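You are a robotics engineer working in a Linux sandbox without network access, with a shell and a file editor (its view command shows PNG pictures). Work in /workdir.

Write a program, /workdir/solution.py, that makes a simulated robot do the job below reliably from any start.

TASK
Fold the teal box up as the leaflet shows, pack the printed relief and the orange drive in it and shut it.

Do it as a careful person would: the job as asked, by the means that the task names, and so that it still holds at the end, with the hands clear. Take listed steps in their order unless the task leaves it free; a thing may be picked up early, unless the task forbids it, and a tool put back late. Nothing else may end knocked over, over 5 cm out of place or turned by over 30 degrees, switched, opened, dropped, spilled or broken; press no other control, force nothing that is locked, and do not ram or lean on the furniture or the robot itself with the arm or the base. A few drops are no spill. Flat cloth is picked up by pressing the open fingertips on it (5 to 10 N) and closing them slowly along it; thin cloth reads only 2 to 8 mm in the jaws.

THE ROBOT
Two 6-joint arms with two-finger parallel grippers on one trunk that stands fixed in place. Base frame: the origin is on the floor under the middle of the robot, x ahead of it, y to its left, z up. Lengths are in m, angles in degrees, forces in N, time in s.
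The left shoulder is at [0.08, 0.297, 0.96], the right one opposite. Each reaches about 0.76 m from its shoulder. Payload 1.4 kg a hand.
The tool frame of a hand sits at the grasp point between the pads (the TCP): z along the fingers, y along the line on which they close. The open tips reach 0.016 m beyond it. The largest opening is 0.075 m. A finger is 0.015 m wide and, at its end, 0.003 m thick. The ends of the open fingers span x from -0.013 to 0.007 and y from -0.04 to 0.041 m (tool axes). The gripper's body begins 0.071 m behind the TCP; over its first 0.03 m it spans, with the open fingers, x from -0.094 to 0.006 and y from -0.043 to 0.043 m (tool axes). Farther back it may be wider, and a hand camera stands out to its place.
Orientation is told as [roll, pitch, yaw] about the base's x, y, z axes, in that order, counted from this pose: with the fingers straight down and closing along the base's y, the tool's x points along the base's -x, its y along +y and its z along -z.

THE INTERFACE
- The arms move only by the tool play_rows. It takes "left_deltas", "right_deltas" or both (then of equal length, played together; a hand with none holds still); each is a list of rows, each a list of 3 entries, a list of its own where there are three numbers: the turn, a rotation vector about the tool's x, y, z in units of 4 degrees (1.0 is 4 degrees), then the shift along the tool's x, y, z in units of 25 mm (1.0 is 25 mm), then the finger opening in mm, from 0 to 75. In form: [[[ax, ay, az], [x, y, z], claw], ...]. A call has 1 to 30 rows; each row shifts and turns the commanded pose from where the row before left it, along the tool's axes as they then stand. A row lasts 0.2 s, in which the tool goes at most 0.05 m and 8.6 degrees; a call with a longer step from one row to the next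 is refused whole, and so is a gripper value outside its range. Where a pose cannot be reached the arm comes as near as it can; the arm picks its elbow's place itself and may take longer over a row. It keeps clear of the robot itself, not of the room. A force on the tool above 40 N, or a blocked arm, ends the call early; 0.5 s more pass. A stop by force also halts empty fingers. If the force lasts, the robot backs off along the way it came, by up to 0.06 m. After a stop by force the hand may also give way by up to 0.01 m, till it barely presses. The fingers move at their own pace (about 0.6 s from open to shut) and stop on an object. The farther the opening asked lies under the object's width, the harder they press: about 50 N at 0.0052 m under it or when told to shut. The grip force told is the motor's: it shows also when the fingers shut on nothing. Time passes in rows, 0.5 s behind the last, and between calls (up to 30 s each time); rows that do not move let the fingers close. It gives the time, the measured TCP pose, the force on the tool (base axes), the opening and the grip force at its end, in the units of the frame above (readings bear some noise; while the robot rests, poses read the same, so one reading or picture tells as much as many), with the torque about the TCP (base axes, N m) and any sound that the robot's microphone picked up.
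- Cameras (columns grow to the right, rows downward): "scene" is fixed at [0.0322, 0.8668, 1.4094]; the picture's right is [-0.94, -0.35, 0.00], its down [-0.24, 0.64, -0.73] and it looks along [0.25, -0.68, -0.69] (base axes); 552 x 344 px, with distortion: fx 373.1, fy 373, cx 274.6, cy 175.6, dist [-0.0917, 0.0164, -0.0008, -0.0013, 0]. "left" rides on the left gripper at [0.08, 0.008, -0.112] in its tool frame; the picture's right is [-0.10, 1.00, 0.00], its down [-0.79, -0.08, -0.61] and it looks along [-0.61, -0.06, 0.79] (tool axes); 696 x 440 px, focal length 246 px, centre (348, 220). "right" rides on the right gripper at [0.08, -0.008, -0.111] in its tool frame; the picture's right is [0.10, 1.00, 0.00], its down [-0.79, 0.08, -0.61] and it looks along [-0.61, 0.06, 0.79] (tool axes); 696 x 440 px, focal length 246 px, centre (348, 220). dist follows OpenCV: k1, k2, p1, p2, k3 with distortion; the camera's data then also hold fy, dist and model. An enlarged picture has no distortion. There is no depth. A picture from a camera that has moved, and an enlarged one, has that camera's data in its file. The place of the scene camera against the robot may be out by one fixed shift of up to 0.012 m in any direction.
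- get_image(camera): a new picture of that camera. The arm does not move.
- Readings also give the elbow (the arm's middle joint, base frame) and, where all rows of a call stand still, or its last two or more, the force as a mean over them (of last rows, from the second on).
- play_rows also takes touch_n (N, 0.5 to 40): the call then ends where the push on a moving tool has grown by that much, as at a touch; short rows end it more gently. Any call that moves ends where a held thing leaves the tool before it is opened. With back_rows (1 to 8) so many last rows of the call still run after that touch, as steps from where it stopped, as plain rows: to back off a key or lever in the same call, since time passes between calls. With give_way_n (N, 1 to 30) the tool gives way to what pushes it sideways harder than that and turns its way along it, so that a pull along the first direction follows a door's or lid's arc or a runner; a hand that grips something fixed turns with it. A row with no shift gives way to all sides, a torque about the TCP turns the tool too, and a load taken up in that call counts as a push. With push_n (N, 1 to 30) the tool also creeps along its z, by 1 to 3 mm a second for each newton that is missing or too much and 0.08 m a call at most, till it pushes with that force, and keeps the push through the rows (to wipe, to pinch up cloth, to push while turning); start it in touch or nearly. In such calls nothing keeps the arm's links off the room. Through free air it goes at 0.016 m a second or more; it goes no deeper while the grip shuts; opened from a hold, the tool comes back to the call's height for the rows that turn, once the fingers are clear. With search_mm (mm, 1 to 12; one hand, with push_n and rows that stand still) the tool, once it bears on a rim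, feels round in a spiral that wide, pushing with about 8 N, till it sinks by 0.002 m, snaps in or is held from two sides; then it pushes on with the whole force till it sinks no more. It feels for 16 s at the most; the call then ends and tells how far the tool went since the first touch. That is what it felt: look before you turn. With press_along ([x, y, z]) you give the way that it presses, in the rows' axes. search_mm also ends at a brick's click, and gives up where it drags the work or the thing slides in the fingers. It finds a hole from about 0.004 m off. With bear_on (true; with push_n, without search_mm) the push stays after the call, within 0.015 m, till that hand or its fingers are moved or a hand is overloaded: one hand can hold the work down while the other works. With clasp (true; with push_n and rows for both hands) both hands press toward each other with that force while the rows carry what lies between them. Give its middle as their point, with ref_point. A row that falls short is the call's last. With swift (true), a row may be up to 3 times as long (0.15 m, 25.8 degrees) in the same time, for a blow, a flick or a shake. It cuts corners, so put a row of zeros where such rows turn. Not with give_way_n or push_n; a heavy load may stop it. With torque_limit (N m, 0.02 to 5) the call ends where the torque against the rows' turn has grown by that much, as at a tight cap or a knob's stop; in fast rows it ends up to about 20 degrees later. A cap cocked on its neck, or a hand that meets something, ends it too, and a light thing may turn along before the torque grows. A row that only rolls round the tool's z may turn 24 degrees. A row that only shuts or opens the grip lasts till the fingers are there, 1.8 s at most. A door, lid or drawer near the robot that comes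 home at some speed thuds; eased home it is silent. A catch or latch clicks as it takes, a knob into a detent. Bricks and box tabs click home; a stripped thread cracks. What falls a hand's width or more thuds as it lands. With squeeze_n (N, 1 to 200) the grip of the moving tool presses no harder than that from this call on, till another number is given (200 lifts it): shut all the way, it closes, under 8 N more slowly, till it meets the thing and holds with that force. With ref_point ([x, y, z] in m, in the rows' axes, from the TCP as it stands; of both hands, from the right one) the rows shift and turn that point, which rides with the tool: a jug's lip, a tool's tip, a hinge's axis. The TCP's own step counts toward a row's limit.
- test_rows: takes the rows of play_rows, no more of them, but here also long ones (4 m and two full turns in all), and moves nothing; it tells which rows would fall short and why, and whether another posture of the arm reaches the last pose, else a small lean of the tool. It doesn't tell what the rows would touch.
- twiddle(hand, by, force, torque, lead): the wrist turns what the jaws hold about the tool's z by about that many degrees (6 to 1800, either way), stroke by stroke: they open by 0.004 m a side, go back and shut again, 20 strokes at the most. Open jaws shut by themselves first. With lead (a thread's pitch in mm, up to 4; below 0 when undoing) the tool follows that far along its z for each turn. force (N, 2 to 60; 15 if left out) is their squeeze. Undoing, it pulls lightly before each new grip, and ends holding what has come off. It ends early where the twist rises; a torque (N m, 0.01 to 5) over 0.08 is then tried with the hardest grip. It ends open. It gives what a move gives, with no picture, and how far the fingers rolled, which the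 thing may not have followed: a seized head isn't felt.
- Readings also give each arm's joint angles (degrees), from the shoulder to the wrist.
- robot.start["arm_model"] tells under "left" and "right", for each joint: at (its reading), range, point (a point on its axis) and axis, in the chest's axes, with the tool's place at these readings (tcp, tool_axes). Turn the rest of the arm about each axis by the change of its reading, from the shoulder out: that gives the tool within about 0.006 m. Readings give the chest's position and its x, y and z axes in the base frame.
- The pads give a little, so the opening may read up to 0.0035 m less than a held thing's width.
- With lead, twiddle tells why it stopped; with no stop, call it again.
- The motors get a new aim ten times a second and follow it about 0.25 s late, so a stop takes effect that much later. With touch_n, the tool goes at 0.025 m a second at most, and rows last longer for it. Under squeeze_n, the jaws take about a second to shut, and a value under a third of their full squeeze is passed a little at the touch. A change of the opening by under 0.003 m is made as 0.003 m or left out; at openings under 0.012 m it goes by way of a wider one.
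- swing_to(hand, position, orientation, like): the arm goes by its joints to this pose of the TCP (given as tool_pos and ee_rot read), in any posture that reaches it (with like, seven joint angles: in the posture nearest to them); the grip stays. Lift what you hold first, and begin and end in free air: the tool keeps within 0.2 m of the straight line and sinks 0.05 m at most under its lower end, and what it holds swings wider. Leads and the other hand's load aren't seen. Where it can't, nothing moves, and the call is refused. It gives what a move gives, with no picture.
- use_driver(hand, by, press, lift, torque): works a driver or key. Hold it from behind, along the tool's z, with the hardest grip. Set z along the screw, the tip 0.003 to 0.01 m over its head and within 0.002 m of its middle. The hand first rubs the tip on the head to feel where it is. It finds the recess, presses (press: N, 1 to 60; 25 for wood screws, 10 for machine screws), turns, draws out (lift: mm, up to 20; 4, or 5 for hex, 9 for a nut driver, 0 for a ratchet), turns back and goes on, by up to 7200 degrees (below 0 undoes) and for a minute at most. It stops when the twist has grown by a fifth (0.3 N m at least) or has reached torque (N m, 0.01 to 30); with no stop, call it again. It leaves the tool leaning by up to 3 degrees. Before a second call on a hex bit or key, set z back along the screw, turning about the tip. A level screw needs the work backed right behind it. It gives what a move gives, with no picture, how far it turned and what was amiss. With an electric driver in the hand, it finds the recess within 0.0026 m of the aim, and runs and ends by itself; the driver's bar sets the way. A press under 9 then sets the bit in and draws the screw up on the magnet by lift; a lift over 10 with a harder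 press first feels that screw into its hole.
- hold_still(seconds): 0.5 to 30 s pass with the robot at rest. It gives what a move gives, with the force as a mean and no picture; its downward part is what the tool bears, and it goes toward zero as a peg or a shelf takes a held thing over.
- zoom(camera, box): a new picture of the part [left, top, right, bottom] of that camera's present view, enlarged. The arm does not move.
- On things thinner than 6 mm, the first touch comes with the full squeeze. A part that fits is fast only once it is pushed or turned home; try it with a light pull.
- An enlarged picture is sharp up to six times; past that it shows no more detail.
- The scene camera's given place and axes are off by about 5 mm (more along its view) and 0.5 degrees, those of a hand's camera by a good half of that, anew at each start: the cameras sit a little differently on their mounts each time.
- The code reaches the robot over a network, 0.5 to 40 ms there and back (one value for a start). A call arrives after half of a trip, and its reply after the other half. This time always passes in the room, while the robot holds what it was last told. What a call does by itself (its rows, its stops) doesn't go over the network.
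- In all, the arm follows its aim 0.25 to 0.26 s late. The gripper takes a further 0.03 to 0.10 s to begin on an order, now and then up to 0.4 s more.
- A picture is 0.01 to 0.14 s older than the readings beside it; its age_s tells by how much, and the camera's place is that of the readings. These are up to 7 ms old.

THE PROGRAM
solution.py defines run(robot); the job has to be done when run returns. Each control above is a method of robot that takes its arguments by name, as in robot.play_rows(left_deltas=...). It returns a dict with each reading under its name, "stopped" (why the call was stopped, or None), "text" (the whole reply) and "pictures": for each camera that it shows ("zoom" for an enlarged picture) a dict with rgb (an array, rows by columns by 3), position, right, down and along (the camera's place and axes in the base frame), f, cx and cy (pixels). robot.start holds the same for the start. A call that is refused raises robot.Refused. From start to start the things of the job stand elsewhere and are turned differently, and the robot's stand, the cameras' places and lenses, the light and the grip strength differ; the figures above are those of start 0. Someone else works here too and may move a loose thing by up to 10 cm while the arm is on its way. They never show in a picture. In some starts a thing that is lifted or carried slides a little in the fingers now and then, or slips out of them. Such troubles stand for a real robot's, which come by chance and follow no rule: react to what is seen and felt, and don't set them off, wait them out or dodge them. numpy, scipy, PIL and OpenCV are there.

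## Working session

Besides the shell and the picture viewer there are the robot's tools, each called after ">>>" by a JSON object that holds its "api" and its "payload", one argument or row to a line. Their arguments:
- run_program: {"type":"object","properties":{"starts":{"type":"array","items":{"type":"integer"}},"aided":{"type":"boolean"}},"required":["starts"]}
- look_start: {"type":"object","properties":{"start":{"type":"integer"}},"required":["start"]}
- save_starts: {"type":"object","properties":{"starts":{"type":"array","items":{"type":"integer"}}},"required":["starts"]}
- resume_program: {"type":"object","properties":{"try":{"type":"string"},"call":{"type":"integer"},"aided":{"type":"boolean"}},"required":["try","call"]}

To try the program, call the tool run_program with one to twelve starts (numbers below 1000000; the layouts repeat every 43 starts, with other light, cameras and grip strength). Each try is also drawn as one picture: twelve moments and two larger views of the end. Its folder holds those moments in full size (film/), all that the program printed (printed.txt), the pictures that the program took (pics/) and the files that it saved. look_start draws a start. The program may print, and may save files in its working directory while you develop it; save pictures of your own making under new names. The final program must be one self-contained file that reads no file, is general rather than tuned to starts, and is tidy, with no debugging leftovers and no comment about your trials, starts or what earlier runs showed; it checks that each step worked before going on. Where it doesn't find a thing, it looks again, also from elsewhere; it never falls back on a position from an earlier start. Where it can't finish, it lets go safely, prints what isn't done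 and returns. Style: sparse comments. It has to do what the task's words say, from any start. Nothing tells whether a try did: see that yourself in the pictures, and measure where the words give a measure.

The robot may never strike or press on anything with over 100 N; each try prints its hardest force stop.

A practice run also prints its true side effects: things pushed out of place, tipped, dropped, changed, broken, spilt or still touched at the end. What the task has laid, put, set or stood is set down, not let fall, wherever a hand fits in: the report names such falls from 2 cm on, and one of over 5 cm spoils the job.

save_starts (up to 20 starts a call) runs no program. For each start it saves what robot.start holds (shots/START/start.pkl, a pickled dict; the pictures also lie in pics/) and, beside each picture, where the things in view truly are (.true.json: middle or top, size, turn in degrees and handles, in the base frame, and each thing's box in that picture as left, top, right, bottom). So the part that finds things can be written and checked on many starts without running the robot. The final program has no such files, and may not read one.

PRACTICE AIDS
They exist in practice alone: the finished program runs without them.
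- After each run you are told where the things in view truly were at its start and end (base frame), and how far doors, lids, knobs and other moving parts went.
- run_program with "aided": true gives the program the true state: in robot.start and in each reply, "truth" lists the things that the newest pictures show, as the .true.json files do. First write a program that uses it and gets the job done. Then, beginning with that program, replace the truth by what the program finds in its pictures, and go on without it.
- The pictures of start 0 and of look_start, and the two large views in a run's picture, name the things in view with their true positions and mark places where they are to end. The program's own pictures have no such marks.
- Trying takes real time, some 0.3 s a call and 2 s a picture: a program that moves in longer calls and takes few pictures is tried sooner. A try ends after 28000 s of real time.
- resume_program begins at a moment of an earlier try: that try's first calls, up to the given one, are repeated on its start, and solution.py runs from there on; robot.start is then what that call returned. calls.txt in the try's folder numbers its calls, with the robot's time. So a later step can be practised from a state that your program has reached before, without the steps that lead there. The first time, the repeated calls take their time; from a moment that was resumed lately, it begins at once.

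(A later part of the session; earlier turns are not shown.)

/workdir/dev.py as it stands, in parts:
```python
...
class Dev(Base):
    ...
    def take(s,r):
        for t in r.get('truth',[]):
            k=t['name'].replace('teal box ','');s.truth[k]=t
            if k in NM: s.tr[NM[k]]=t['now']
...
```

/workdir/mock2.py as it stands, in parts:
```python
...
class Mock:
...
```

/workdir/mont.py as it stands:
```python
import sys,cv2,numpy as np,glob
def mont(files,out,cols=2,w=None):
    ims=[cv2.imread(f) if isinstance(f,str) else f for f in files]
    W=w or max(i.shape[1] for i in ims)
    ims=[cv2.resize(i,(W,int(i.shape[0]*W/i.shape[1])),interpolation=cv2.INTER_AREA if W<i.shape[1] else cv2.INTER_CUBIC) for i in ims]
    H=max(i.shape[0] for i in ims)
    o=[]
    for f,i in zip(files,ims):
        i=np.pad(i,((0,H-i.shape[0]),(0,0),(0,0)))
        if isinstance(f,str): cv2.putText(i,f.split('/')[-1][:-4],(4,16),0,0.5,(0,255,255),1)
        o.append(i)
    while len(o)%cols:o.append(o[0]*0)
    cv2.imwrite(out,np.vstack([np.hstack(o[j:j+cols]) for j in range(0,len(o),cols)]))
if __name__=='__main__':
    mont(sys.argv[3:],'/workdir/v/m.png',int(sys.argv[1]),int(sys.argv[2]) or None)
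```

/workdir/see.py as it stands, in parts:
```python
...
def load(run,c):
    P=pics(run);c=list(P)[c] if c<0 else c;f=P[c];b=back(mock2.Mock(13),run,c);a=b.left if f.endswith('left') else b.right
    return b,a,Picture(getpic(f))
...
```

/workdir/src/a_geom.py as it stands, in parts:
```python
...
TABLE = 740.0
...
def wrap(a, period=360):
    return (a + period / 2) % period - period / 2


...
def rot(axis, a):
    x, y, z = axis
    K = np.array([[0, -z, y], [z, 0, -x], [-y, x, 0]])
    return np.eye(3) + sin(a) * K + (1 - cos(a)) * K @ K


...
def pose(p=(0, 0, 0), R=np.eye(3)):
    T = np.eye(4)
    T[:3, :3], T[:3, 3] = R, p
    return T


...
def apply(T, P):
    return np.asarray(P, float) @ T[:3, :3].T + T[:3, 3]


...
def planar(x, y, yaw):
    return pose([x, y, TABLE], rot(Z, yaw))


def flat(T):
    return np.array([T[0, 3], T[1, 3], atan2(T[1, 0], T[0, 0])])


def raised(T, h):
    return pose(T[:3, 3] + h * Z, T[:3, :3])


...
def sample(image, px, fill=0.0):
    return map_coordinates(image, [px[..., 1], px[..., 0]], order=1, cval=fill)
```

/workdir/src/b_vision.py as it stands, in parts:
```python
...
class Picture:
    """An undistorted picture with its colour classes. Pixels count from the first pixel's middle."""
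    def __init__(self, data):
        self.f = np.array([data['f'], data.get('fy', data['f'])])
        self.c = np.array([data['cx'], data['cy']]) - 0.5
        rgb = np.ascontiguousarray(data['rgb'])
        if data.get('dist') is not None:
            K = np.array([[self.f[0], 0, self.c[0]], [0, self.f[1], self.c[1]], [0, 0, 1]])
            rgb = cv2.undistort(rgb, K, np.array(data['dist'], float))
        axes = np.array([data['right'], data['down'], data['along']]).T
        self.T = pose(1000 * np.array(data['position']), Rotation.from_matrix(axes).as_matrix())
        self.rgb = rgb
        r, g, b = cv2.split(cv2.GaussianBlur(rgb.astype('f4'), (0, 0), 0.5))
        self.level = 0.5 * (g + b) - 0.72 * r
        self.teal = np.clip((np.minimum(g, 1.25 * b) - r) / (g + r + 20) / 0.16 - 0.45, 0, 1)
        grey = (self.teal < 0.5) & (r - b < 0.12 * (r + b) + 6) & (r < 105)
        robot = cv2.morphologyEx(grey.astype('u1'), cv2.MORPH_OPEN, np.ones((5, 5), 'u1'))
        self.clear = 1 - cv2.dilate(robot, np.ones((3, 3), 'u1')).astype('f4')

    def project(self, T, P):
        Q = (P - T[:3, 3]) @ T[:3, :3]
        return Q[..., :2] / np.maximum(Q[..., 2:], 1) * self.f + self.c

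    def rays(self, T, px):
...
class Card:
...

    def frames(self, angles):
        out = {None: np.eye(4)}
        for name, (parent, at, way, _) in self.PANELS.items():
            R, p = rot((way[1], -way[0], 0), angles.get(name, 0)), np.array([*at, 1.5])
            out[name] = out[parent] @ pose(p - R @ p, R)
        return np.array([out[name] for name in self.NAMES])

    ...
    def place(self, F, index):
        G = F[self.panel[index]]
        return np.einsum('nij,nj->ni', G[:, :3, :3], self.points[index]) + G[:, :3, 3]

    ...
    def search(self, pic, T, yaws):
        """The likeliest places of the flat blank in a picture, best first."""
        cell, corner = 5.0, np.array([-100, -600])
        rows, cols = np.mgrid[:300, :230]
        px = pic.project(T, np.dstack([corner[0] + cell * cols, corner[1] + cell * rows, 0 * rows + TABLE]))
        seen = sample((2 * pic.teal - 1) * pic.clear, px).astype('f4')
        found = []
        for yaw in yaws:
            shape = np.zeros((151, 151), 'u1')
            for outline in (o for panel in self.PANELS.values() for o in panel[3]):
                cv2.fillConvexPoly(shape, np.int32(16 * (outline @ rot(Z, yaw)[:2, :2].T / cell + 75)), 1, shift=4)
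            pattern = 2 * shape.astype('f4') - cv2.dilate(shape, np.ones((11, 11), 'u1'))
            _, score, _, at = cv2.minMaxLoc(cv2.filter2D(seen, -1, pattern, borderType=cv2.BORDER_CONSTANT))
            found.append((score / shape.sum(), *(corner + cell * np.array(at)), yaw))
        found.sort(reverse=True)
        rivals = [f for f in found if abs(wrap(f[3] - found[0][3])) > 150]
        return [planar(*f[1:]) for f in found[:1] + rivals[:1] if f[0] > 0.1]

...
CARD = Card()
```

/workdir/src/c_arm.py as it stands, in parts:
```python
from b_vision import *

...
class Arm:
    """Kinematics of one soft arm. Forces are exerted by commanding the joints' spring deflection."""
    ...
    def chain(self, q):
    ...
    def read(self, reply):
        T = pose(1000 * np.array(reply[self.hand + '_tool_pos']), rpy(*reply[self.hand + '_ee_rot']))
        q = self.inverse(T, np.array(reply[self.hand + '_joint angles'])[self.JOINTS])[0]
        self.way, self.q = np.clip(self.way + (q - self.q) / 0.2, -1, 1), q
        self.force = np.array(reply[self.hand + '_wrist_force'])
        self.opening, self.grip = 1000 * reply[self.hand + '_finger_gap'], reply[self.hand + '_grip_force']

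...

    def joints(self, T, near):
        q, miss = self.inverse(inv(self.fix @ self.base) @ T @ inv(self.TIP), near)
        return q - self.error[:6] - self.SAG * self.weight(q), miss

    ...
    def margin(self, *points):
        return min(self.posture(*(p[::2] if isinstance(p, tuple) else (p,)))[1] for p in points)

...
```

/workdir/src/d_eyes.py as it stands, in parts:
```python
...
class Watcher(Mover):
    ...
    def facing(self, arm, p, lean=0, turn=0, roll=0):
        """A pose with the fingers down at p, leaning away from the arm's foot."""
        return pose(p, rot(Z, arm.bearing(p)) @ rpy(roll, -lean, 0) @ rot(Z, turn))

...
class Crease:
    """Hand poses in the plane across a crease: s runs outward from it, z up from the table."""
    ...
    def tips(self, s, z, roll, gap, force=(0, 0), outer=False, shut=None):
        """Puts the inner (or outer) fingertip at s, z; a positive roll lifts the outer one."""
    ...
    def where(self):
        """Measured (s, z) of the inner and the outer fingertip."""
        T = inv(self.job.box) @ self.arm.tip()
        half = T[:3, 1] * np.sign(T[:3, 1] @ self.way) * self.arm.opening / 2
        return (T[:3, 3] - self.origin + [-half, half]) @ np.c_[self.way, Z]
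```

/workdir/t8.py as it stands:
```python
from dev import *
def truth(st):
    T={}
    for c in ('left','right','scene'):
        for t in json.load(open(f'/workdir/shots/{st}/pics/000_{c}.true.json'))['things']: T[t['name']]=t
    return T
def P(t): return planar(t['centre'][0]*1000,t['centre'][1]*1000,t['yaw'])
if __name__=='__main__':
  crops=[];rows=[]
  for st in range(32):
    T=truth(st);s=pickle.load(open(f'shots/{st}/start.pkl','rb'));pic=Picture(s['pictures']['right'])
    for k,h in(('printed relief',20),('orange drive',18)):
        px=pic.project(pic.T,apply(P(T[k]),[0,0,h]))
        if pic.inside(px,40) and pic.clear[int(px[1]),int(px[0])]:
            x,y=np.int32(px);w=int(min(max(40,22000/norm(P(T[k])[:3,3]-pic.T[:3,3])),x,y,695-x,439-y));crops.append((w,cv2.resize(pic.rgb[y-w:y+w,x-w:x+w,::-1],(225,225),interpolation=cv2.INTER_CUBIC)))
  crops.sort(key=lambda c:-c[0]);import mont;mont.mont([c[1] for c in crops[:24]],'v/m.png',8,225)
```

View /workdir/v/m.png

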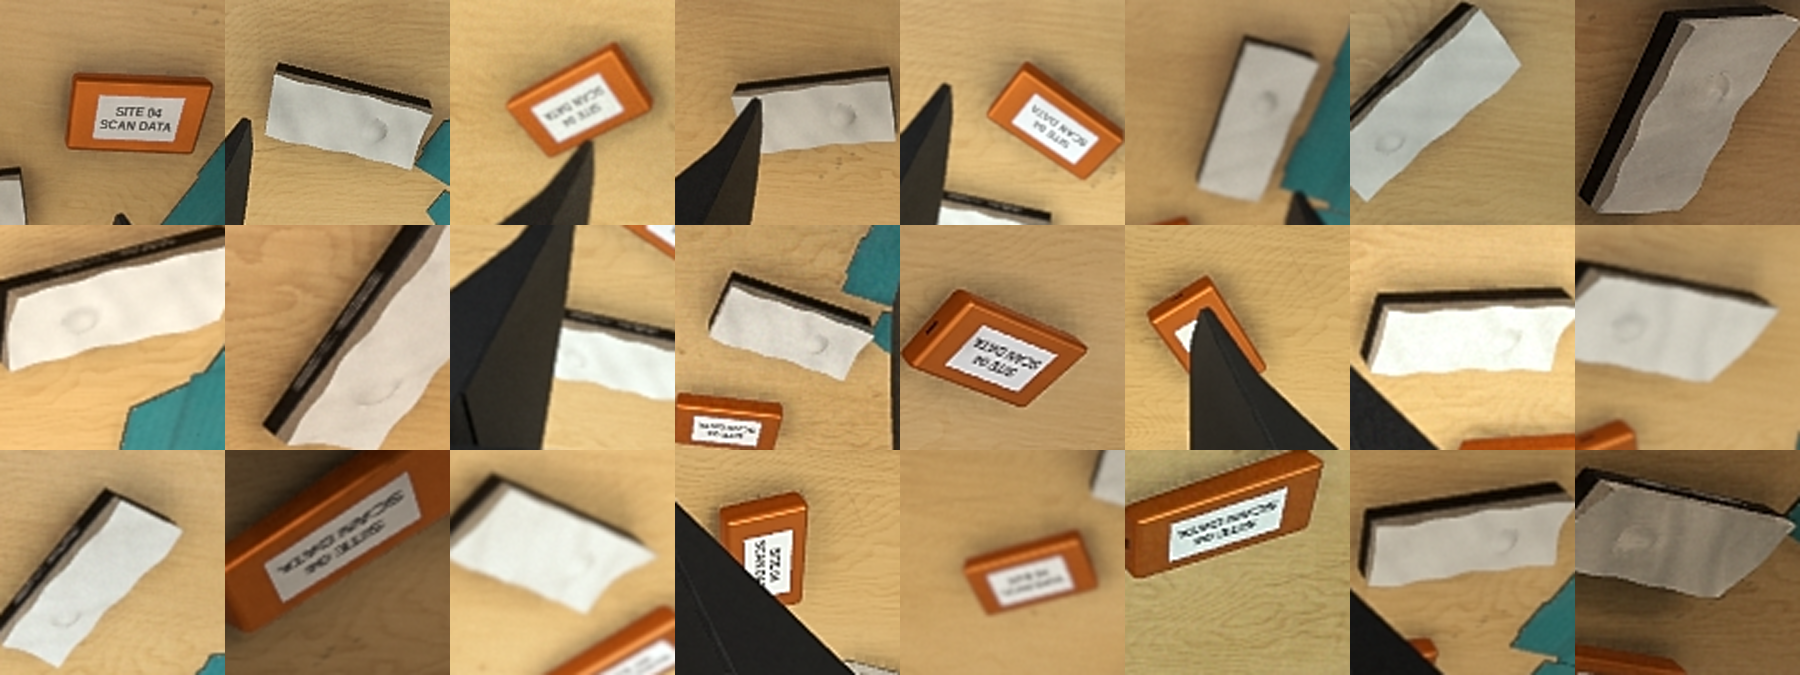

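```bash
cd /workdir && python3 - <<'E'
import re
s=open('src/b_vision.py').read()
s=s.replace("""    def project(self, T, P):""","""    def sort(self):
        \"\"\"Tells wood and orange from the rest, by their tint against the table's.\"\"\"
        r, g, b = cv2.split(cv2.GaussianBlur(self.rgb.astype('f4'), (0, 0), 0.8) + 6)
        red, yellow = np.log(r / g), np.log(g / b)
        likely = (red > 0.02) & (red < 0.42) & (yellow > 0.27) & (yellow < 0.75) & (g > 45)
        if likely.any():
            red, yellow, g = red - np.median(red[likely]), yellow - np.median(yellow[likely]), g / np.median(g[likely])
        self.orange = (red > 0.3) & (yellow > 0.1) & (g > 0.15)
        self.wood = (red > -0.22) & (red + yellow > -0.27) & (yellow > -0.22) & (g > 0.27) & ~self.orange

    def outline(self, T, P):
        return cv2.convexHull(np.clip(self.project(T, P), -3000, 3000).astype('f4'))[:, 0]

    def hide(self, T, P, rim=5):
        cv2.fillConvexPoly(self.shown, self.outline(T, P).astype('i4'), 0)
        cv2.polylines(self.shown, [self.outline(T, P).astype('i4')], True, 0, 2 * rim)

    def project(self, T, P):""",1)
s=s.replace("""        self.rgb = rgb
""","""        self.rgb, self.shown = rgb, np.ones(rgb.shape[:2], 'f4')
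""",1)
s=s.replace("""np.ones((3, 3), 'u1')).astype('f4')

    def sort(self):
        \"\"\"Tells wood and orange from the rest, by their tint against the table's.\"\"\"
""","""np.ones((3, 3), 'u1')).astype('f4')
        self.sort()

    def sort(self):
        \"\"\"Tells wood and orange from the rest, by their tint against the table's.\"\"\"
""",1)
open('src/b_vision.py','w').write(s)
E
cat > src/b_world.py <<'E'
from b_vision import *


def corners(xs, ys, zs):
    return np.array([(x, y, z) for x in xs for y in ys for z in zs], float)


class Ground:
    """A plan of the table: its near edge, and how much room there is at each place."""
    CELL, CORNER = 5.0, np.array([50, -700])
    GRID = np.dstack([*(CORNER[:, None, None] + CELL * np.mgrid[:180, :290]), np.full((180, 290), TABLE)])

    def __init__(self, views, box):
        seen = wood = 0
        for pic, T in views:
            px = pic.project(T, self.GRID)
            near = 1 / (1 + (norm(self.GRID - T[:3, 3], axis=2) / 350) ** 4)
            seen, wood = seen + near * sample(pic.shown, px), wood + near * sample(pic.shown * pic.wood, px)
        card = np.zeros(self.GRID.shape[:2], 'u1')
        for outline in CARD.outlines():
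            cv2.fillConvexPoly(card, np.int32(self.cells(apply(box, outline)) + 0.5), 1)
        free = (wood > 0.55 * seen + 1e-3) | (cv2.dilate(card, np.ones((3, 3), 'u1')) > 0)
        rows = slice(*np.int32(self.cells([[0, -250], [0, 450]])[:, 0]))
        share = (wood > 0.55 * seen + 1e-3)[:, rows].sum(1) / (((seen > 1e-2) & (card == 0))[:, rows].sum(1) + 5)
        self.edge = self.GRID[np.argmax(np.convolve(share > 0.6, np.ones(8), 'valid') > 7), 0, 0]
        blocked = cv2.morphologyEx((~free).astype('u1'), cv2.MORPH_OPEN, cv2.getStructuringElement(cv2.MORPH_ELLIPSE, (19, 19)))
        blocked = cv2.dilate(blocked, np.ones((7, 7), 'u1')) & ~free
        blocked[self.GRID[..., 0] < self.edge + 60] = 0
        self.field = self.CELL * (cv2.distanceTransform(1 - blocked, cv2.DIST_L2, 5) - cv2.distanceTransform(blocked, cv2.DIST_L2, 5))

    def cells(self, P):
        return ((np.asarray(P)[..., :2] - self.CORNER) / self.CELL)[..., ::-1]

    def room(self, P):
        """Distance to the nearest fixed thing or far edge."""
        return sample(self.field, self.cells(P), 200).min()

    def support(self, P):
        return np.asarray(P)[..., 0].min() - self.edge


class Thing:
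    """A block-shaped thing to pack; its pose has x along its length."""

    def __init__(self, name, size):
        self.name, self.size, self.pose = name, size, None
        length, width, height = size
        self.corners = corners((-length / 2, length / 2), (-width / 2, width / 2), (0, height))

    def rim(self, T=None):
        a, b = self.size[0] / 2, self.size[1] / 2
        return apply(self.pose if T is None else T, corners(np.linspace(-a, a, 9), (-b, 0, b), (0,)))

    def evidence(self, pic):
        own = pic.orange
        if self.name == 'drive':
            count, labels = cv2.connectedComponents(own.astype('u1'))
            filled = np.zeros(own.shape, 'u1')
            for k in np.where(np.bincount(labels.ravel()) > 40)[0][1:]:
                cv2.fillConvexPoly(filled, cv2.convexHull(np.argwhere(labels == k)[:, ::-1].astype('i4')), 1)
            own = own | (filled > 0) & ~pic.wood & (pic.teal < 0.5)
        else:
            own = ~(pic.wood | pic.orange | (pic.teal > 0.5))
        return (2 * own.astype('f4') - 1) * pic.shown

    def candidates(self, pic, T, evidence, allowed):
        plan = sample(evidence, pic.project(T, Ground.GRID + self.size[2] / 2 * Z)).astype('f4')
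        yaws, scores = np.arange(0, 180, 15), []
        for yaw in yaws:
            shape = np.zeros((41, 41), 'u1')
            px = (self.corners @ rot(Z, yaw).T)[:, 1::-1] / Ground.CELL + 20
            cv2.fillConvexPoly(shape, cv2.convexHull(np.int32(16 * px)), 1, shift=4)
            pattern = 2 * shape.astype('f4') - cv2.dilate(shape, np.ones((7, 7), 'u1'))
            scores.append(cv2.filter2D(plan, -1, pattern) / np.abs(pattern).sum())
        best = np.max(scores, 0) * allowed
        for _ in range(4):
            i, j = np.unravel_index(best.argmax(), best.shape)
            if best[i, j] > 0.3:
                yield np.r_[Ground.GRID[i, j, :2], yaws[np.argmax(scores, 0)[i, j]]]
                best[max(i - 10, 0):i + 11, max(j - 10, 0):j + 11] = 0

    def find(self, pic, T, allowed):
        """The best match of the thing's silhouette: its quality, the share of it in view, and its pose."""
        evidence, found = self.evidence(pic), []

        def cover(p, grow=1.0):
            px = pic.outline(T, apply(planar(*p), self.corners * [(1 + grow) / 2, grow, 1]))
            low = np.clip(px.min(0), 0, 2000).astype(int)
            part = evidence[low[1]:max(int(px[:, 1].max()) + 2, 0), low[0]:max(int(px[:, 0].max()) + 2, 0)]
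            mask = np.zeros(part.shape, 'u1')
            if part.size:
                cv2.fillConvexPoly(mask, np.int32(16 * (px - low)), 1, shift=4)
            return np.array([part[mask > 0].sum(), np.abs(part[mask > 0]).sum(), cv2.contourArea(px)])

        for p in self.candidates(pic, T, evidence, allowed):
            for step in (6, 6, 4, 4, 2, 2, 1, 1):
                p = max((p + step * d for d in corners(*[(0, -1, 1)] * 3)), key=lambda q: cover(q)[0])
            inner, ring = cover(p), cover(p, 1.5) - cover(p, 1.15)
            quality = (inner[0] / (inner[1] + 1) - ring[0] / (ring[1] + 1)) / 2
            if inner[1] > max(0.5 * inner[2], 120):
                found.append((quality, min(inner[1] / inner[2], 1), planar(*p)))
        return max((f for f in found if f[0] > 0.6), key=lambda f: f[0], default=None)
E
python3 - <<'E'
s=open('/workdir/src/b_vision.py').read()
s=s.replace("""    def frames(self, angles):""","""    def outlines(self):
        return [np.c_[outline, np.zeros(len(outline))] for panel in self.PANELS.values() for outline in panel[3]]

    def frames(self, angles):""",1)
s=s.replace("""            for outline in (o for panel in self.PANELS.values() for o in panel[3]):
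                cv2.fillConvexPoly(shape, np.int32(16 * (outline @ rot(Z, yaw)[:2, :2].T / cell + 75)), 1, shift=4)""","""            for outline in self.outlines():
                cv2.fillConvexPoly(shape, np.int32(16 * (outline @ rot(Z, yaw)[:2].T / cell + 75)), 1, shift=4)""",1)
open('/workdir/src/b_vision.py','w').write(s)
s=open('/workdir/src/c_arm.py').read()
s=s.replace("from b_vision import *","from b_world import *")
s=s.replace("""    def joints(self, T, near):""","""    def shape(self):
        \"\"\"Corners of the hand's convex parts, from the fingertips' middle.\"\"\"
        g = self.opening / 2
        steps = ((0, -6, 3), (27, -31, 7), (47, -49, 16), (60, -90, 25), (75, -90, 25))
        rings = [[corners((x, 6), (s * g, s * (g + thick)), (-h,)) for h, x, thick in steps] for s in (1, -1)]
        return [np.vstack(pair) for r in rings for pair in zip(r, r[1:])] + [corners((-94, 2), (-47, 47), (-135, -72))]

    def joints(self, T, near):""",1)
open('/workdir/src/c_arm.py','w').write(s)
E
cat > t9.py <<'E'
from t8 import *
import mont
things=[Thing('relief',(118,52,20)),Thing('drive',(95,52,18))];ims=[];maps=[]
for st in range(32):
    T=truth(st);s=pickle.load(open(f'shots/{st}/start.pkl','rb'));o='%2d'%st;views=[]
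    for h in ('left','right'):
        a=Arm(s,h);pic=Picture(s['pictures'][h])
        for part in a.shape(): pic.hide(inv(a.chain(a.q)[0]@a.TIP)@pic.T,part)
    for t,k in zip(things,('printed relief','orange drive')):
        t0=time.time();f=t.find(pic,pic.T,Ground.GRID[...,0]<800)
        px=pic.project(pic.T,P(T[k])[:3,3]);vis=sample(pic.shown,px[None])[0]
        d=f and flat(f[2])-flat(P(T[k]))
        o+=' | %d %s'%(vis,'%.2f %.2f %4.0f %4.0f %3.0f'%(f[0],f[1],d[0],d[1],wrap(d[2],180)) if f else '-'*23)
    sc=Picture(s['pictures']['scene']);B=P(T['teal box']);g=Ground([(sc,sc.T)],B)
    foot=[next((x for x in range(400,900,5) if g.room(np.array([[x,y,0]]))<=0),0) for y in (20,170,360)]
    print(o,'| edge',g.edge,foot)
    im=pic.rgb[:,:,::-1].copy();im[pic.wood]=im[pic.wood]*[1,1,0];im[pic.orange]=(255,0,255);im[pic.shown==0]//=2;im[pic.shown==0,2]+=70;ims.append(im)
mont.mont([ims[i] for i in (0,1,2,3,5,7,8,10,11,16,17,20)],'v/m.png',4,450)
E
python3 t9.py
```

```text
 0 | 0 ----------------------- | 1 0.68 1.00  -17  -26   2 | edge 185.0 [640, 505, 480]
 1 | 1 0.91 1.00   22   -8  -4 | 0 ----------------------- | edge 195.0 [700, 715, 735]
 2 | 1 0.87 1.00   -4    6   3 | 1 0.78 1.00   -9   -9   9 | edge 175.0 [610, 595, 585]
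 3 | 1 ----------------------- | 0 ----------------------- | edge 50.0 [580, 610, 400]
 4 | 1 0.83 1.00   -7  -19   3 | 0 ----------------------- | edge 300.0 [660, 670, 0]
 5 | 1 0.92 1.00   28   10  -3 | 0 ----------------------- | edge 245.0 [675, 700, 0]
 6 | 1 0.79 1.00   44  -36  -6 | 1 ----------------------- | edge 255.0 [715, 715, 715]
 7 | 1 0.96 1.00    9    4   0 | 1 0.74 1.00   10   -1   3 | edge 290.0 [695, 700, 0]
 8 | 1 0.87 1.00   -9  -14  -1 | 1 0.65 1.00  -16  -17  -7 | edge 245.0 [740, 725, 705]
 9 | 1 0.93 0.86   -8   -9   1 | 1 0.72 1.00  -11  -28   0 | edge 210.0 [630, 605, 620]
10 | 1 0.91 1.00    9    7   2 | 1 0.90 0.51   18   15   3 | edge 200.0 [635, 680, 855]
11 | 1 0.92 1.00   16    8  -1 | 1 ----------------------- | edge 295.0 [755, 750, 0]
12 | 1 0.90 1.00   -1    5   1 | 1 0.68 1.00   -7    3   8 | edge 195.0 [660, 595, 650]
13 | 1 0.85 1.00   15   14   0 | 1 0.72 1.00   17   14  -1 | edge 255.0 [625, 655, 0]
14 | 1 0.71 0.58   16    9  22 | 1 0.84 1.00   16    0  -6 | edge 275.0 [490, 490, 495]
15 | 1 0.83 1.00   19  -35  -5 | 1 0.81 0.51   14  -59  -1 | edge 205.0 [695, 615, 645]
16 | 1 1.00 0.59   -6    4   2 | 1 0.80 0.90   -2   10   1 | edge 205.0 [460, 470, 770]
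17 | 1 0.82 1.00  -17  -10   4 | 0 ----------------------- | edge 180.0 [750, 605, 590]
18 | 1 0.99 1.00    2   40  -3 | 1 ----------------------- | edge 260.0 [715, 705, 690]
19 | 1 0.95 0.77   18  -11   0 | 1 0.78 1.00   19  -15  -4 | edge 240.0 [770, 585, 540]
20 | 0 ----------------------- | 0 ----------------------- | edge 295.0 [715, 690, 650]
21 | 1 0.91 0.92    4   18   0 | 1 0.82 1.00    3   16   2 | edge 230.0 [645, 655, 0]
22 | 1 0.83 1.00   -3   -7  -3 | 1 ----------------------- | edge 235.0 [735, 715, 0]
23 | 0 0.80 0.67   47 -321  46 | 0 ----------------------- | edge 170.0 [590, 480, 855]
24 | 1 0.90 1.00    2    6   2 | 1 0.81 0.59    4    6   3 | edge 275.0 [730, 730, 0]
25 | 1 0.84 1.00    7  -15   2 | 1 0.88 0.56    9  -16  -1 | edge 235.0 [575, 610, 0]
26 | 1 0.93 1.00  -43   34   6 | 0 0.76 0.74  -51   33   5 | edge 215.0 [675, 700, 750]
27 | 1 0.83 1.00    0  -17  -4 | 1 0.65 1.00   -4  -25   5 | edge 265.0 [715, 715, 680]
28 | 0 0.87 0.79   25   32  -1 | 1 0.83 1.00   12   34  -2 | edge 185.0 [585, 585, 590]
29 | 1 0.91 1.00   24   -8  -1 | 0 ----------------------- | edge 415.0 [625, 610, 0]
30 | 1 0.86 1.00  -11   -7   3 | 0 ----------------------- | edge 255.0 [620, 625, 630]
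31 | 1 0.88 1.00    6  -29  -3 | 1 0.69 1.00    3  -44   3 | edge 200.0 [640, 650, 665]
```

View /workdir/v/m.png

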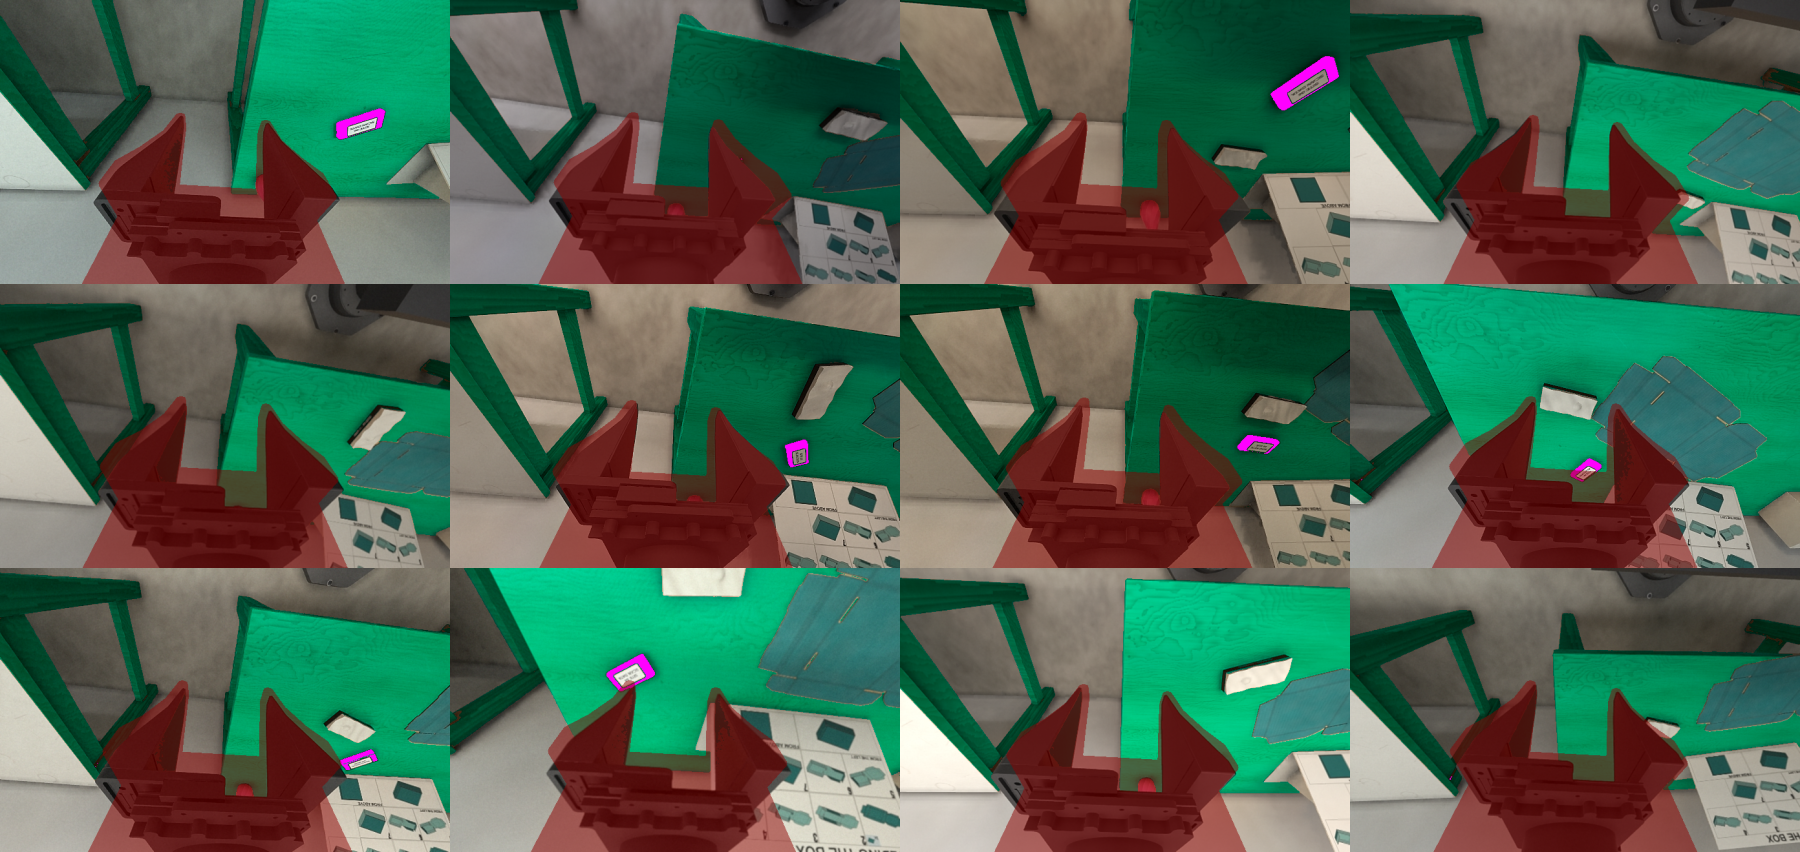

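```bash
cd /workdir && head -12 runs/065*/printed.txt | cut -c1-170; grep -n "def poke" -A12 runs/065*/solution.py | tail -7; grep -n "def run" -A12 runs/065*/solution.py; cut -c1-170 runs/066*/printed.txt; cut -c1-170 runs/067*/printed.txt; tail -14 runs/067*/solution.py
```

```text
202 edge in [62.6  4.8] out [87.9 -0.6] F [ -1.1 -11.1   2.7] gap 25.8 4 
203 arc in [49.3 49.9] out [74.2 44.4] F [ 0.  -6.6  1.8] gap 25.5 3 fro=17 top=14 inn=12
204 in in [-11.4  59.9] out [13.1 54.4] F [-0.8 -0.5  0.5] gap 25.1 0 fro=8 top=16
205 in in [-43.5  56.9] out [-19.3  50. ] F [0.9 1.2 0.4] gap 25.1 0 fro=8 top=16 fe-=78 fe+=72 s-=75 s+=81
208 look r 254 0.81 [380.1 138.8  -2.9] [-4.9 -3.2  0.1] fro=5/8 top=25/16 inn=0/-0
211 edge in [60.2  2.7] out [85.1 -2.9] F [-1.4 -8.8  2.2] gap 25.6 4 top=10 inn=-1
212 arc in [29.  56.3] out [53.2 49.2] F [-0.3 -2.6  0.1] gap 25.3 1 fro=25 top=35 inn=9
213 in in [ 5.6 63.5] out [30.4 58.8] F [-0.1 -3.   1.5] gap 25.3 2 fro=33 top=52 inn=13
214 in in [-21.1  53. ] out [ 3.7 47.8] F [-1.6 -6.   1.2] gap 25.3 1 fro=35 top=96 inn=12 fe-=81 fe+=75 s-=75 s+=81
217 look r 289 0.76 [380.6 138.8  -2.8] [-4.4 -3.2 -0.8] fro=20/17 top=51/53 inn=1/2
221 a in [-16.4  76.2] out [26.2 45.7] F [-2.2 -3.4  1.1] gap 52.4 1 fro=24 top=82 inn=6 fe-=78 fe+=72 s-=75 s+=81
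222 b in [-30.8  68.2] out [12.2 38.3] F [-3.1 -4.9  5. ] gap 52.4 0 fro=26 top=107 inn=8 fe-=85 fe+=79 s-=75 s+=82
13-    b.go(a,Q(0,42,(-3,0)),pace=8);b.st(c,'in',*F5)
14-    b.hold(3)
15-    b.go(a,Q(40,45),c.tips(70,50,-20,40,outer=True),c.tips(100,75,-30,40,outer=True),c.tips(110,100,-30,40,outer=True))
16-def over(b,c):
17-    a=c.arm;I=c.tips
18-    b.go(a,I(62,70,-35,52));b.settle(a)
19-    b.go(a,I(20,72,-35,52),I(-15,72,-35,52,(-2,0)),pace=10);b.st(c,'a',*F5)
44:def run(robot):
45-    b=back(robot,59,200);L,R=b.arms
46-    c=Crease(b,R,[0,-86.6],[0,-1],-1)
47-    if b.mock: b.tr['front']=95
48-    for _ in range(3):
49-        poke(b,c);b.look(R,grid(range(0,70,4),range(0,70,7),(0,)))
50-        if b.angle('front')>15 or b.mock: break
51-    else: return
52-    over(b,c)
210 under in [71.2  0.2] out [71.2  0.2] F [-1.5 -5.9  1.8] gap 0.0 44 fro=6 top=17 inn=2
211 rise in [48.6 39.5] out [48.6 39.5] F [-1.  -2.8  0. ] gap 0.0 44 fro=28 top=28 inn=6
212 rise in [15.7 50.9] out [15.7 50.9] F [ 0.9 -2.4  0.2] gap 0.0 44 fro=65 top=27 inn=5
213 rise in [-2.8 47.9] out [-2.8 47.9] F [-0.7 -2.6  1.9] gap 0.0 43 fro=89 top=22 inn=3
216 look r 182 0.56 [377.9 140.7  -2.4] [-7.1 -1.3  0.6] fro=43/48 top=0/18 inn=0/3
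220 a in [-20.6  80.8] out [20.6 49.9] F [-2.2 -2.   1.4] gap 51.5 0 fro=87 top=28 inn=6 fe-=90 fe+=90 s-=75 s+=75
221 b in [-39.1  68.9] out [ 2.2 37.8] F [-2.1 -2.5  2.6] gap 51.7 0 fro=93 top=39 inn=13 fe-=102 fe+=102 s-=76 s+=76
222 c in [-44.7  61.9] out [-2.7 31. ] F [-0.9 -4.6  9.3] gap 52.1 3 fro=94 top=46 inn=16 fe-=107 fe+=107 s-=77 s+=77
223 look r 183 0.80 [380.3 142.3  -2.7] [-4.7  0.3  0.3] fro=93/94 top=54/46 inn=11/16 fe-=80/107 fe+=68/107
224 w9 1 in [-31.1  57.3] out [14.6 26. ] F [0.4 1.7 5.2] gap 55.3 2 fro=83 top=60 inn=16 fe-=94 fe+=93 s-=80 s+=80
225 w0 1 in [-40.6  51.4] out [ 4.6 20.5] F [-0.9 -4.9  5.4] gap 54.7 0 fro=92 top=58 inn=19 fe-=105 fe+=104 s-=82 s+=82
226 w9 1 in [-32.   47.8] out [13.6 16.2] F [-0.2  1.8  6.7] gap 55.5 3 fro=82 top=72 inn=21 fe-=93 fe+=91 s-=84 s+=84
227 w0 1 in [-43.1  43.5] out [ 1.8 12. ] F [-0.4 -4.3  3.5] gap 54.9 0 fro=91 top=71 inn=19 fe-=102 fe+=100 s-=86 s+=86
228 w9 1 in [-34.4  41.2] out [11.2  9.5] F [-0.6  2.4  5.3] gap 55.5 3 fro=83 top=81 inn=21 fe-=91 fe+=89 s-=87 s+=87
229 w1 1 in [-44.3  34.4] out [0.2 3.6] F [ 0.2 -1.8  3.6] gap 54.1 1 fro=91 top=85 inn=19 fe-=95 fe+=95 s-=88 s+=88
230 205 in [-43.4  23.4] out [0.1 4.6] F [-1.1 -2.1  4.3] gap 47.3 0 fro=89 top=98 inn=20 fe-=92 fe+=91 s-=90 s+=90
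231 230 in [-33.4   9.7] out [-0.5  4.8] F [-3.7 -3.4  4.9] gap 33.3 2 fro=89 top=98 inn=45 fe-=90 fe+=90 s-=90 s+=90
232 250 in [-24.5   7.1] out [-0.9  6.8] F [-2.  -4.8  4.9] gap 23.6 9 fro=89 top=97 inn=60 fe-=90 fe+=90 s-=90 s+=90
233 270 in [-20.8   8.1] out [-1.9  7.5] F [ 1.3 -1.6  4.2] gap 19.0 24 fro=89 top=84 inn=79 fe-=90 fe+=90 s-=89 s+=89
234 clamp in [-11.7   8.1] out [-2.8  7.9] F [0.7 0.2 3.3] gap 8.9 28 fro=90 top=72 inn=108 fe-=90 fe+=90 s-=88 s+=88
235 down in [-12.8   9.6] out [-4.1  9.4] F [-0.7 -0.6 18. ] gap 8.7 32 fro=90 top=72 inn=108 fe-=90 fe+=90 s-=88 s+=88
s-=88 be-=81 fe-=90 fro=90 top=75 inn=104 s+=88 be+=78 fe+=90
234 clamp in [-11.8   8. ] out [-2.9  7.8] F [0.5 0.4 3.6] gap 8.9 29 fro=90 top=72 inn=108
235 down in [-12.7   9.6] out [-4.1  9.4] F [ 0.5 -1.1 18.5] gap 8.7 32 fro=90 top=72 inn=108
fro=90 top=75 inn=104
241 SOUND heard: click, click ['stopped', 'text', 'clock', 'heard', 'truth', 'pictures']
241 4 in [-6.3 44. ] out [-6.3 44. ] F [2.9 2.1 5.1] gap 0.0 21 fro=89 top=81 inn=98
242 8 in [-6.8 44.4] out [-6.8 44.4] F [3.2 2.1 9.6] gap 0.0 22 fro=89 top=81 inn=98
243 14 in [-7.2 44.6] out [-7.2 44.6] F [ 2.3  1.  15.9] gap 0.0 21 fro=89 top=82 inn=97
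244 22 in [-8.  44.4] out [-8.  44.4] F [ 0.4  1.4 21.2] gap 0.0 21 fro=89 top=85 inn=94
fro=89 top=86 inn=94
]
right_torque: [0.03, -0.03, -0.03]
right_finger_gap: 0.0
right_grip_force: 21.6
right_joint angles: [45.1, 61.5, 0.0, 44.3, 72.9, 88.0, 46.4]
right_elbow: [0.238, -0.1211, 1.0859]
chest position: [-0.0002, -0.0001, 0.96]
chest axes: [[1.0, 0.0, 0.0003], [0.0, 1.0, 0.0001], [-0.0003, -0.0001, 1.0]]
import sys; sys.path.insert(0,'/workdir')
from dev import *
F3=('front','top','inner')
def run(robot):
    b=back(robot,66,233);L,R=b.arms;a=R
    c=Crease(b,R,[0,-86.6],[0,-1],-1);I=c.tips
    b.go(a,*[I(2,12,0,9.8,(-1.5,-4),outer=True,shut=4)]*4);b.st(c,'clamp',*F3)
    b.go(a,*[I(2,12,0,9.8,(-1.5,-20),outer=True,shut=4)]*2);b.st(c,'down',*F3)
    b.go(a,I(-8,12,0,9.8),*[I(-18,12,0,30)]*3,I(-18,60,0,30));print(b.ang(*F3))
    b.go(a,I(-7,60,0,0),I(-7,60,0,0),I(-7,52,0,0));b.settle(a)
    for F in (4,8,14,22):
        b.go(a,I(-7,46,0,0,(0,-F)),pace=3);b.st(c,F,*F3)
    b.go(a,I(-7,46,0,0),I(-7,80,0,0));print(b.ang(*F3))
    r=robot.hold_still(seconds=1);print(r['text'][-300:])
```

```bash
cd /workdir && cut -c1-150 runs/057*/printed.txt | head -50; cut -c1-150 runs/058*/printed.txt | grep -E "look|ear|STOP"; tail -12 runs/058*/solution.py
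```

```text
0 sight (np.int64(329), np.float64(0.99))
3 sight (np.int64(315), np.float64(0.96))
5 sight (np.int64(263), np.float64(0.95))
7 sight (np.int64(263), np.float64(0.96))
9 sight (np.int64(259), np.float64(0.96))
11 sight (np.int64(239), np.float64(0.98))
14 sight (np.int64(342), np.float64(0.87))
16 sight (np.int64(313), np.float64(0.94))
18 sight (np.int64(318), np.float64(0.94))
20 sight (np.int64(300), np.float64(0.95))
22 sight (np.int64(290), np.float64(0.98))
[ 0.  -0.9  0.5 -0.2 -1.1  0.3 -0.4 -0.1 -2.7  0.  -0.   0. ] [ 8.6 -0.8 -4.1 -0.1 -0.7 -0. ]
[-0.  -1.3  0.9  1.5  1.7  1.   2.6 -1.5 -2.7  0.3 -0.  -0.1] [11.9  4.7 -5.9 -0.  -0.6 -0.1]
29 look l 283 0.99 [401.1 121.4  -5.9] [-4.9 -2.6  0.1] 
35 look l 244 0.96 [395.7 133.9  -3.7] [-7.3 -4.1 -0.7] 
41 look l 243 0.96 [395.3 135.8  -3.4] [-6.7 -3.2 -0.4] 
47 look l 224 0.99 [387.2 140.1  -2.3] [-6.8 -1.9 -0.3] 
50 look l 231 0.91 [386.9 138.4  -2.6] [-7.1 -3.6 -0.6] s+=1/0
55 sq in [-18.7   4.1] out [47.2  2.5] F [ 0.1  0.5 21.9] gap 65.9 16 
56 roll in [-24.7   3.2] out [19.6 26.3] F [ 0.7 -0.4 16.5] gap 50.0 0 s+=8
59 look l 215 0.91 [389.2 139.6  -2.5] [-4.8 -2.4 -0.5] s+=8/8
62 sq in [-25.6   3.5] out [44.1  3.1] F [ 0.3 -0.4 21.7] gap 69.7 5 s+=9
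63 roll in [-27.4   3.5] out [25.9 31.5] F [ 2.3 -0.7 18.2] gap 60.2 0 s+=56
67 look l 218 0.90 [390.4 139.5  -2.4] [-4.6 -2.5 -0.4] s+=26/28
71 sq in [-31.1   3.7] out [38.6  2.7] F [ 0.1 -0.5 22.4] gap 69.7 4 s+=29
72 roll in [-30.8   2. ] out [13.9 26. ] F [ 2.1  0.1 16.8] gap 50.7 0 s+=82
76 look l 199 0.90 [387.1 140.   -2.6] [-4.9 -2.  -0.6] s+=43/45
81 sq in [-37.2   4. ] out [25.9  2.7] F [ 1.4 -1.  22.9] gap 63.1 2 s+=55
82 roll in [-40.1   1.8] out [-0.1 22.4] F [ 2.2  0.2 17.7] gap 45.0 0 s+=104
83 over in [-36.    2.4] out [-14.8  14. ] F [ 2.5  0.6 13.3] gap 24.1 4 s+=136
87 look l 181 0.86 [385.4 140.8  -2.6] [-6.6 -1.2 -0.6] s+=77/77
91 STOP stopped in row 7 (left hand): the force on the tool passed its limit at 40 N (the readings are from after the stop); the commanded pose is now
Traceback (most recent call last):
  File "solution.py", line 10, in run
    b.raise_flap(Crease(b,L,[81.5*su,30],[su,0],su),'side'+k,41.8,79,140,8)
    ~~~~~~~~~~~~^^^^^^^^^^^^^^^^^^^^^^^^^^^^^^^^^^^^^^^^^^^^^^^^^^^^^^^^^^^
  File "/workdir/src/e_fold.py", line 129, in raise_flap
    self.overfold(c, length, angle, end, seconds)
    ~~~~~~~~~~~~~^^^^^^^^^^^^^^^^^^^^^^^^^^^^^^^^
  File "/workdir/src/e_fold.py", line 112, in overfold
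    self.go(c.arm, *way)
    ~~~~~~~^^^^^^^^^^^^^
  File "/workdir/src/c_arm.py", line 196, in go
    self.send({arm: plan}, **options)
    ~~~~~~~~~^^^^^^^^^^^^^^^^^^^^^^^^
  File "/workdir/src/c_arm.py", line 183, in send
90 look l 181 0.86 [386.3 140.1  -2.6] [-5.7 -1.9 -0.6] s+=77/77
100 look l 176 0.87 [384.9 140.3  -2.6] [-6.1 -1.7 -0.6] s+=82/82
103 look l 166 0.95 [386.  139.3  -2.5] [-5.  -2.7 -0.5] s-=1/0
110 look l 166 0.97 [382.4 139.9  -2.5] [-5.6 -2.1 -0.5] s-=13/17
120 look l 167 0.97 [381.1 139.1  -2.5] [-6.9 -2.9 -0.5] s-=24/28
130 look l 163 0.96 [379.4 138.6  -2.7] [-6.6 -2.4  0.3] s-=39/42
141 look l 135 0.91 [377.6 137.4  -3.4] [-6.4 -2.6 -0.4] s-=79/80
151 look l 136 0.93 [377.4 138.2  -3.4] [-5.6 -1.8 -0.4] s-=79/80
161 ear 0 s-=80 s+=84 be+=140
164 look l 171 0.95 [377.2 139.1  -3.2] [-5.8 -1.9 -0.2] be+=79/78
169 ear 0 s-=78 be-=144 s+=82 be+=78
172 look l 186 0.95 [377.3 137.2  -3.1] [-6.7 -3.8 -0.1] be-=82/81
182 ear 0 s-=78 be-=81 s+=86 be+=78 fe+=131
185 look r 122 0.94 [380.5 140.1  -3.1] [-3.5 -1.9 -0.1] fe+=72/72
189 ear 0 s-=75 be-=81 fe-=139 s+=81 be+=78 fe+=72
192 look r 172 0.89 [378.1 141.4  -2.6] [-5.9 -0.6  0.4] fe-=78/78
import sys; sys.path.insert(0,'/workdir')
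from dev import *
def run(robot):
    b=back(robot,57,87);L,R=b.arms
    for su,k in((1,'+'),(-1,'-')):
        b.show=('side'+k,)
        b.raise_flap(Crease(b,L,[81.5*su,30],[su,0],su),'side'+k,41.8,79,140,15)
    b.lift(L,120);b.fold_ears(L,1);b.fold_ears(R,-1);print(b.n,b.ang())
```

```bash
cd /workdir && cat > t10.py <<'E'
from dev import *
import mock2
b=Dev(mock2.Mock(13));L,R=b.arms
print('place: margin by lean 0..40')
for Bx in (350,385,420):
  for By in (110,140,170):
    B=planar(Bx,By,0)
    print(Bx,By,[[int(R.margin(*[raised(B@pose([u,2,10],rot(Z,90)@rpy(0,-l,0)),h) for h in (0,75)])) for l in (10,20,25,30,35,40)] for u in (-33,33)])
print('pick lean 30, yaw -90..60: best margin')
for x in (250,300,350,400,450,500,550,600):
  print(x,[[int(max(R.margin(*[planar(x,y,yaw+f)@pose([0,0,7],rpy(0,-30,0))@pose([0,0,-h]) for h in (0,100)]) for f in (0,180))) for yaw in range(-90,90,30)] for y in (-300,-180,-60)])
print('pull')
for r in (560,600,640,680,720):
  p=np.array([60+r*cos(20),-300+r*sin(20),758]);print(r,[[int(R.margin(aim(b.facing(R,p,l,t),0,-7*Z),raised(b.facing(R,p,l,t),50))) for l in (20,30,40,50,60,68)] for t in (0,90,-90)])
print('pinch')
for By in (110,140,170,200):
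  for nm,at,way,fl,Ln in (('s+',[81.5,30],[1,0],1,41.8),('s-',[-81.5,30],[-1,0],-1,41.8),('w+',[77.1,221],[1,0],-1,33.5),('w-',[-77.1,221],[-1,0],1,33.5)):
    o=[]
    for Bx in range(340,450,10):
        b.box=planar(Bx,By,0);c=Crease(b,L,at,way,fl);d=69-Ln
        o.append(int(L.margin(c.tips(-d,3,-3,75,(0,-22)),c.tips(-44,3,28,40,(0,-22)),c.tips(-d,3,28,60,(0,-22)),c.tips(-45,75,0,75))))
    print(By,nm,o)
E
python3 t10.py
```

```text
place: margin by lean 0..40
350 110 [[27, 44, 52, 60, 67, 63], [-1, 26, 36, 44, 52, 58]]
350 140 [[8, 35, 44, 53, 60, 64], [-26, 9, 23, 34, 43, 50]]
350 170 [[-16, 20, 32, 42, 51, 58], [-53, -13, 3, 21, 32, 41]]
385 110 [[14, 37, 46, 53, 60, 62], [-24, 8, 22, 32, 41, 48]]
385 140 [[-9, 24, 35, 44, 52, 59], [-43, -13, 3, 19, 30, 39]]
385 170 [[-33, 2, 21, 32, 42, 50], [-70, -33, -17, -3, 17, 29]]
420 110 [[-3, 25, 35, 43, 50, 57], [-47, -16, -5, 15, 26, 35]]
420 140 [[-28, 6, 22, 33, 42, 49], [-69, -34, -49, -1, 12, 25]]
420 170 [[-54, -16, 0, 19, 31, 40], [-89, -56, -37, -23, -4, 9]]
pick lean 30, yaw -90..60: best margin
250 [[-14, -27, -86, -117, -86, -27], [9, 2, -67, -94, -97, -55], [2, 30, -64, -85, -82, -53]]
300 [[1, 17, -41, -67, -41, 17], [32, 7, -22, -52, -50, -4], [42, 24, -16, -41, -38, -6]]
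350 [[5, 35, 5, -17, 5, 35], [31, 15, 22, -7, -1, 33], [54, 20, 30, 3, 6, 41]]
400 [[8, 42, 36, 30, 36, 42], [31, 21, 49, 37, 35, 46], [51, 17, 40, 49, 47, 52]]
450 [[11, 45, 47, 41, 47, 45], [30, 26, 57, 47, 47, 58], [44, 14, 41, 64, 58, 64]]
500 [[12, 44, 60, 53, 60, 44], [28, 28, 55, 59, 59, 56], [36, -9, 38, 62, 66, 60]]
550 [[2, 39, 62, 67, 62, 39], [17, 21, 51, 64, 64, 49], [19, -29, 28, 45, 49, 42]]
600 [[-36, 28, 46, 52, 46, 28], [-41, -5, 34, 45, 44, 31], [-25, -53, -49, 22, 27, 14]]
pull
560 [[9, 39, 58, 67, 56, 39], [32, 32, 32, 31, 31, 30], [32, 32, 32, 31, 31, 30]]
600 [[-29, 15, 41, 58, 61, 46], [12, 32, 31, 31, 30, 30], [12, 32, 31, 31, 30, 30]]
640 [[-67, -24, 18, 42, 54, 53], [-24, 15, 31, 31, 30, 30], [-28, 15, 31, 31, 30, 30]]
680 [[-99, -62, -22, 18, 38, 46], [-60, -21, 15, 30, 30, 29], [-65, -26, 14, 30, 30, 29]]
720 [[-136, -94, -51, -24, 12, 26], [-97, -58, -21, 7, 25, 29], [-104, -62, -23, 7, 25, 29]]
pinch
110 s+ [35, 34, 32, 31, 29, 28, 26, 24, 22, 15, 6]
110 s- [-4, 4, 13, 22, 31, 33, 31, 29, 27, 25, 22]
110 w+ [24, 27, 29, 31, 34, 35, 34, 32, 31, 29, 27]
110 w- [-2, 6, 15, 24, 29, 31, 33, 34, 32, 30, 28]
140 s+ [37, 36, 34, 33, 32, 30, 28, 27, 25, 23, 16]
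140 s- [-6, 2, 11, 20, 29, 35, 33, 31, 29, 27, 25]
140 w+ [27, 29, 31, 34, 36, 34, 33, 31, 30, 28, 26]
140 w- [0, 9, 18, 27, 32, 34, 35, 33, 31, 30, 27]
170 s+ [33, 35, 36, 35, 33, 32, 30, 29, 27, 25, 23]
170 s- [-7, 0, 9, 18, 27, 36, 35, 33, 31, 29, 27]
170 w+ [30, 33, 35, 36, 34, 33, 31, 30, 28, 26, 24]
170 w- [2, 11, 20, 29, 35, 36, 34, 32, 30, 28, 26]
200 s+ [29, 31, 33, 36, 35, 33, 32, 30, 28, 27, 25]
200 s- [-10, -1, 7, 16, 25, 32, 34, 34, 32, 30, 28]
200 w+ [35, 37, 35, 34, 33, 31, 30, 28, 26, 24, 22]
200 w- [4, 13, 22, 31, 37, 35, 33, 31, 29, 27, 24]
```

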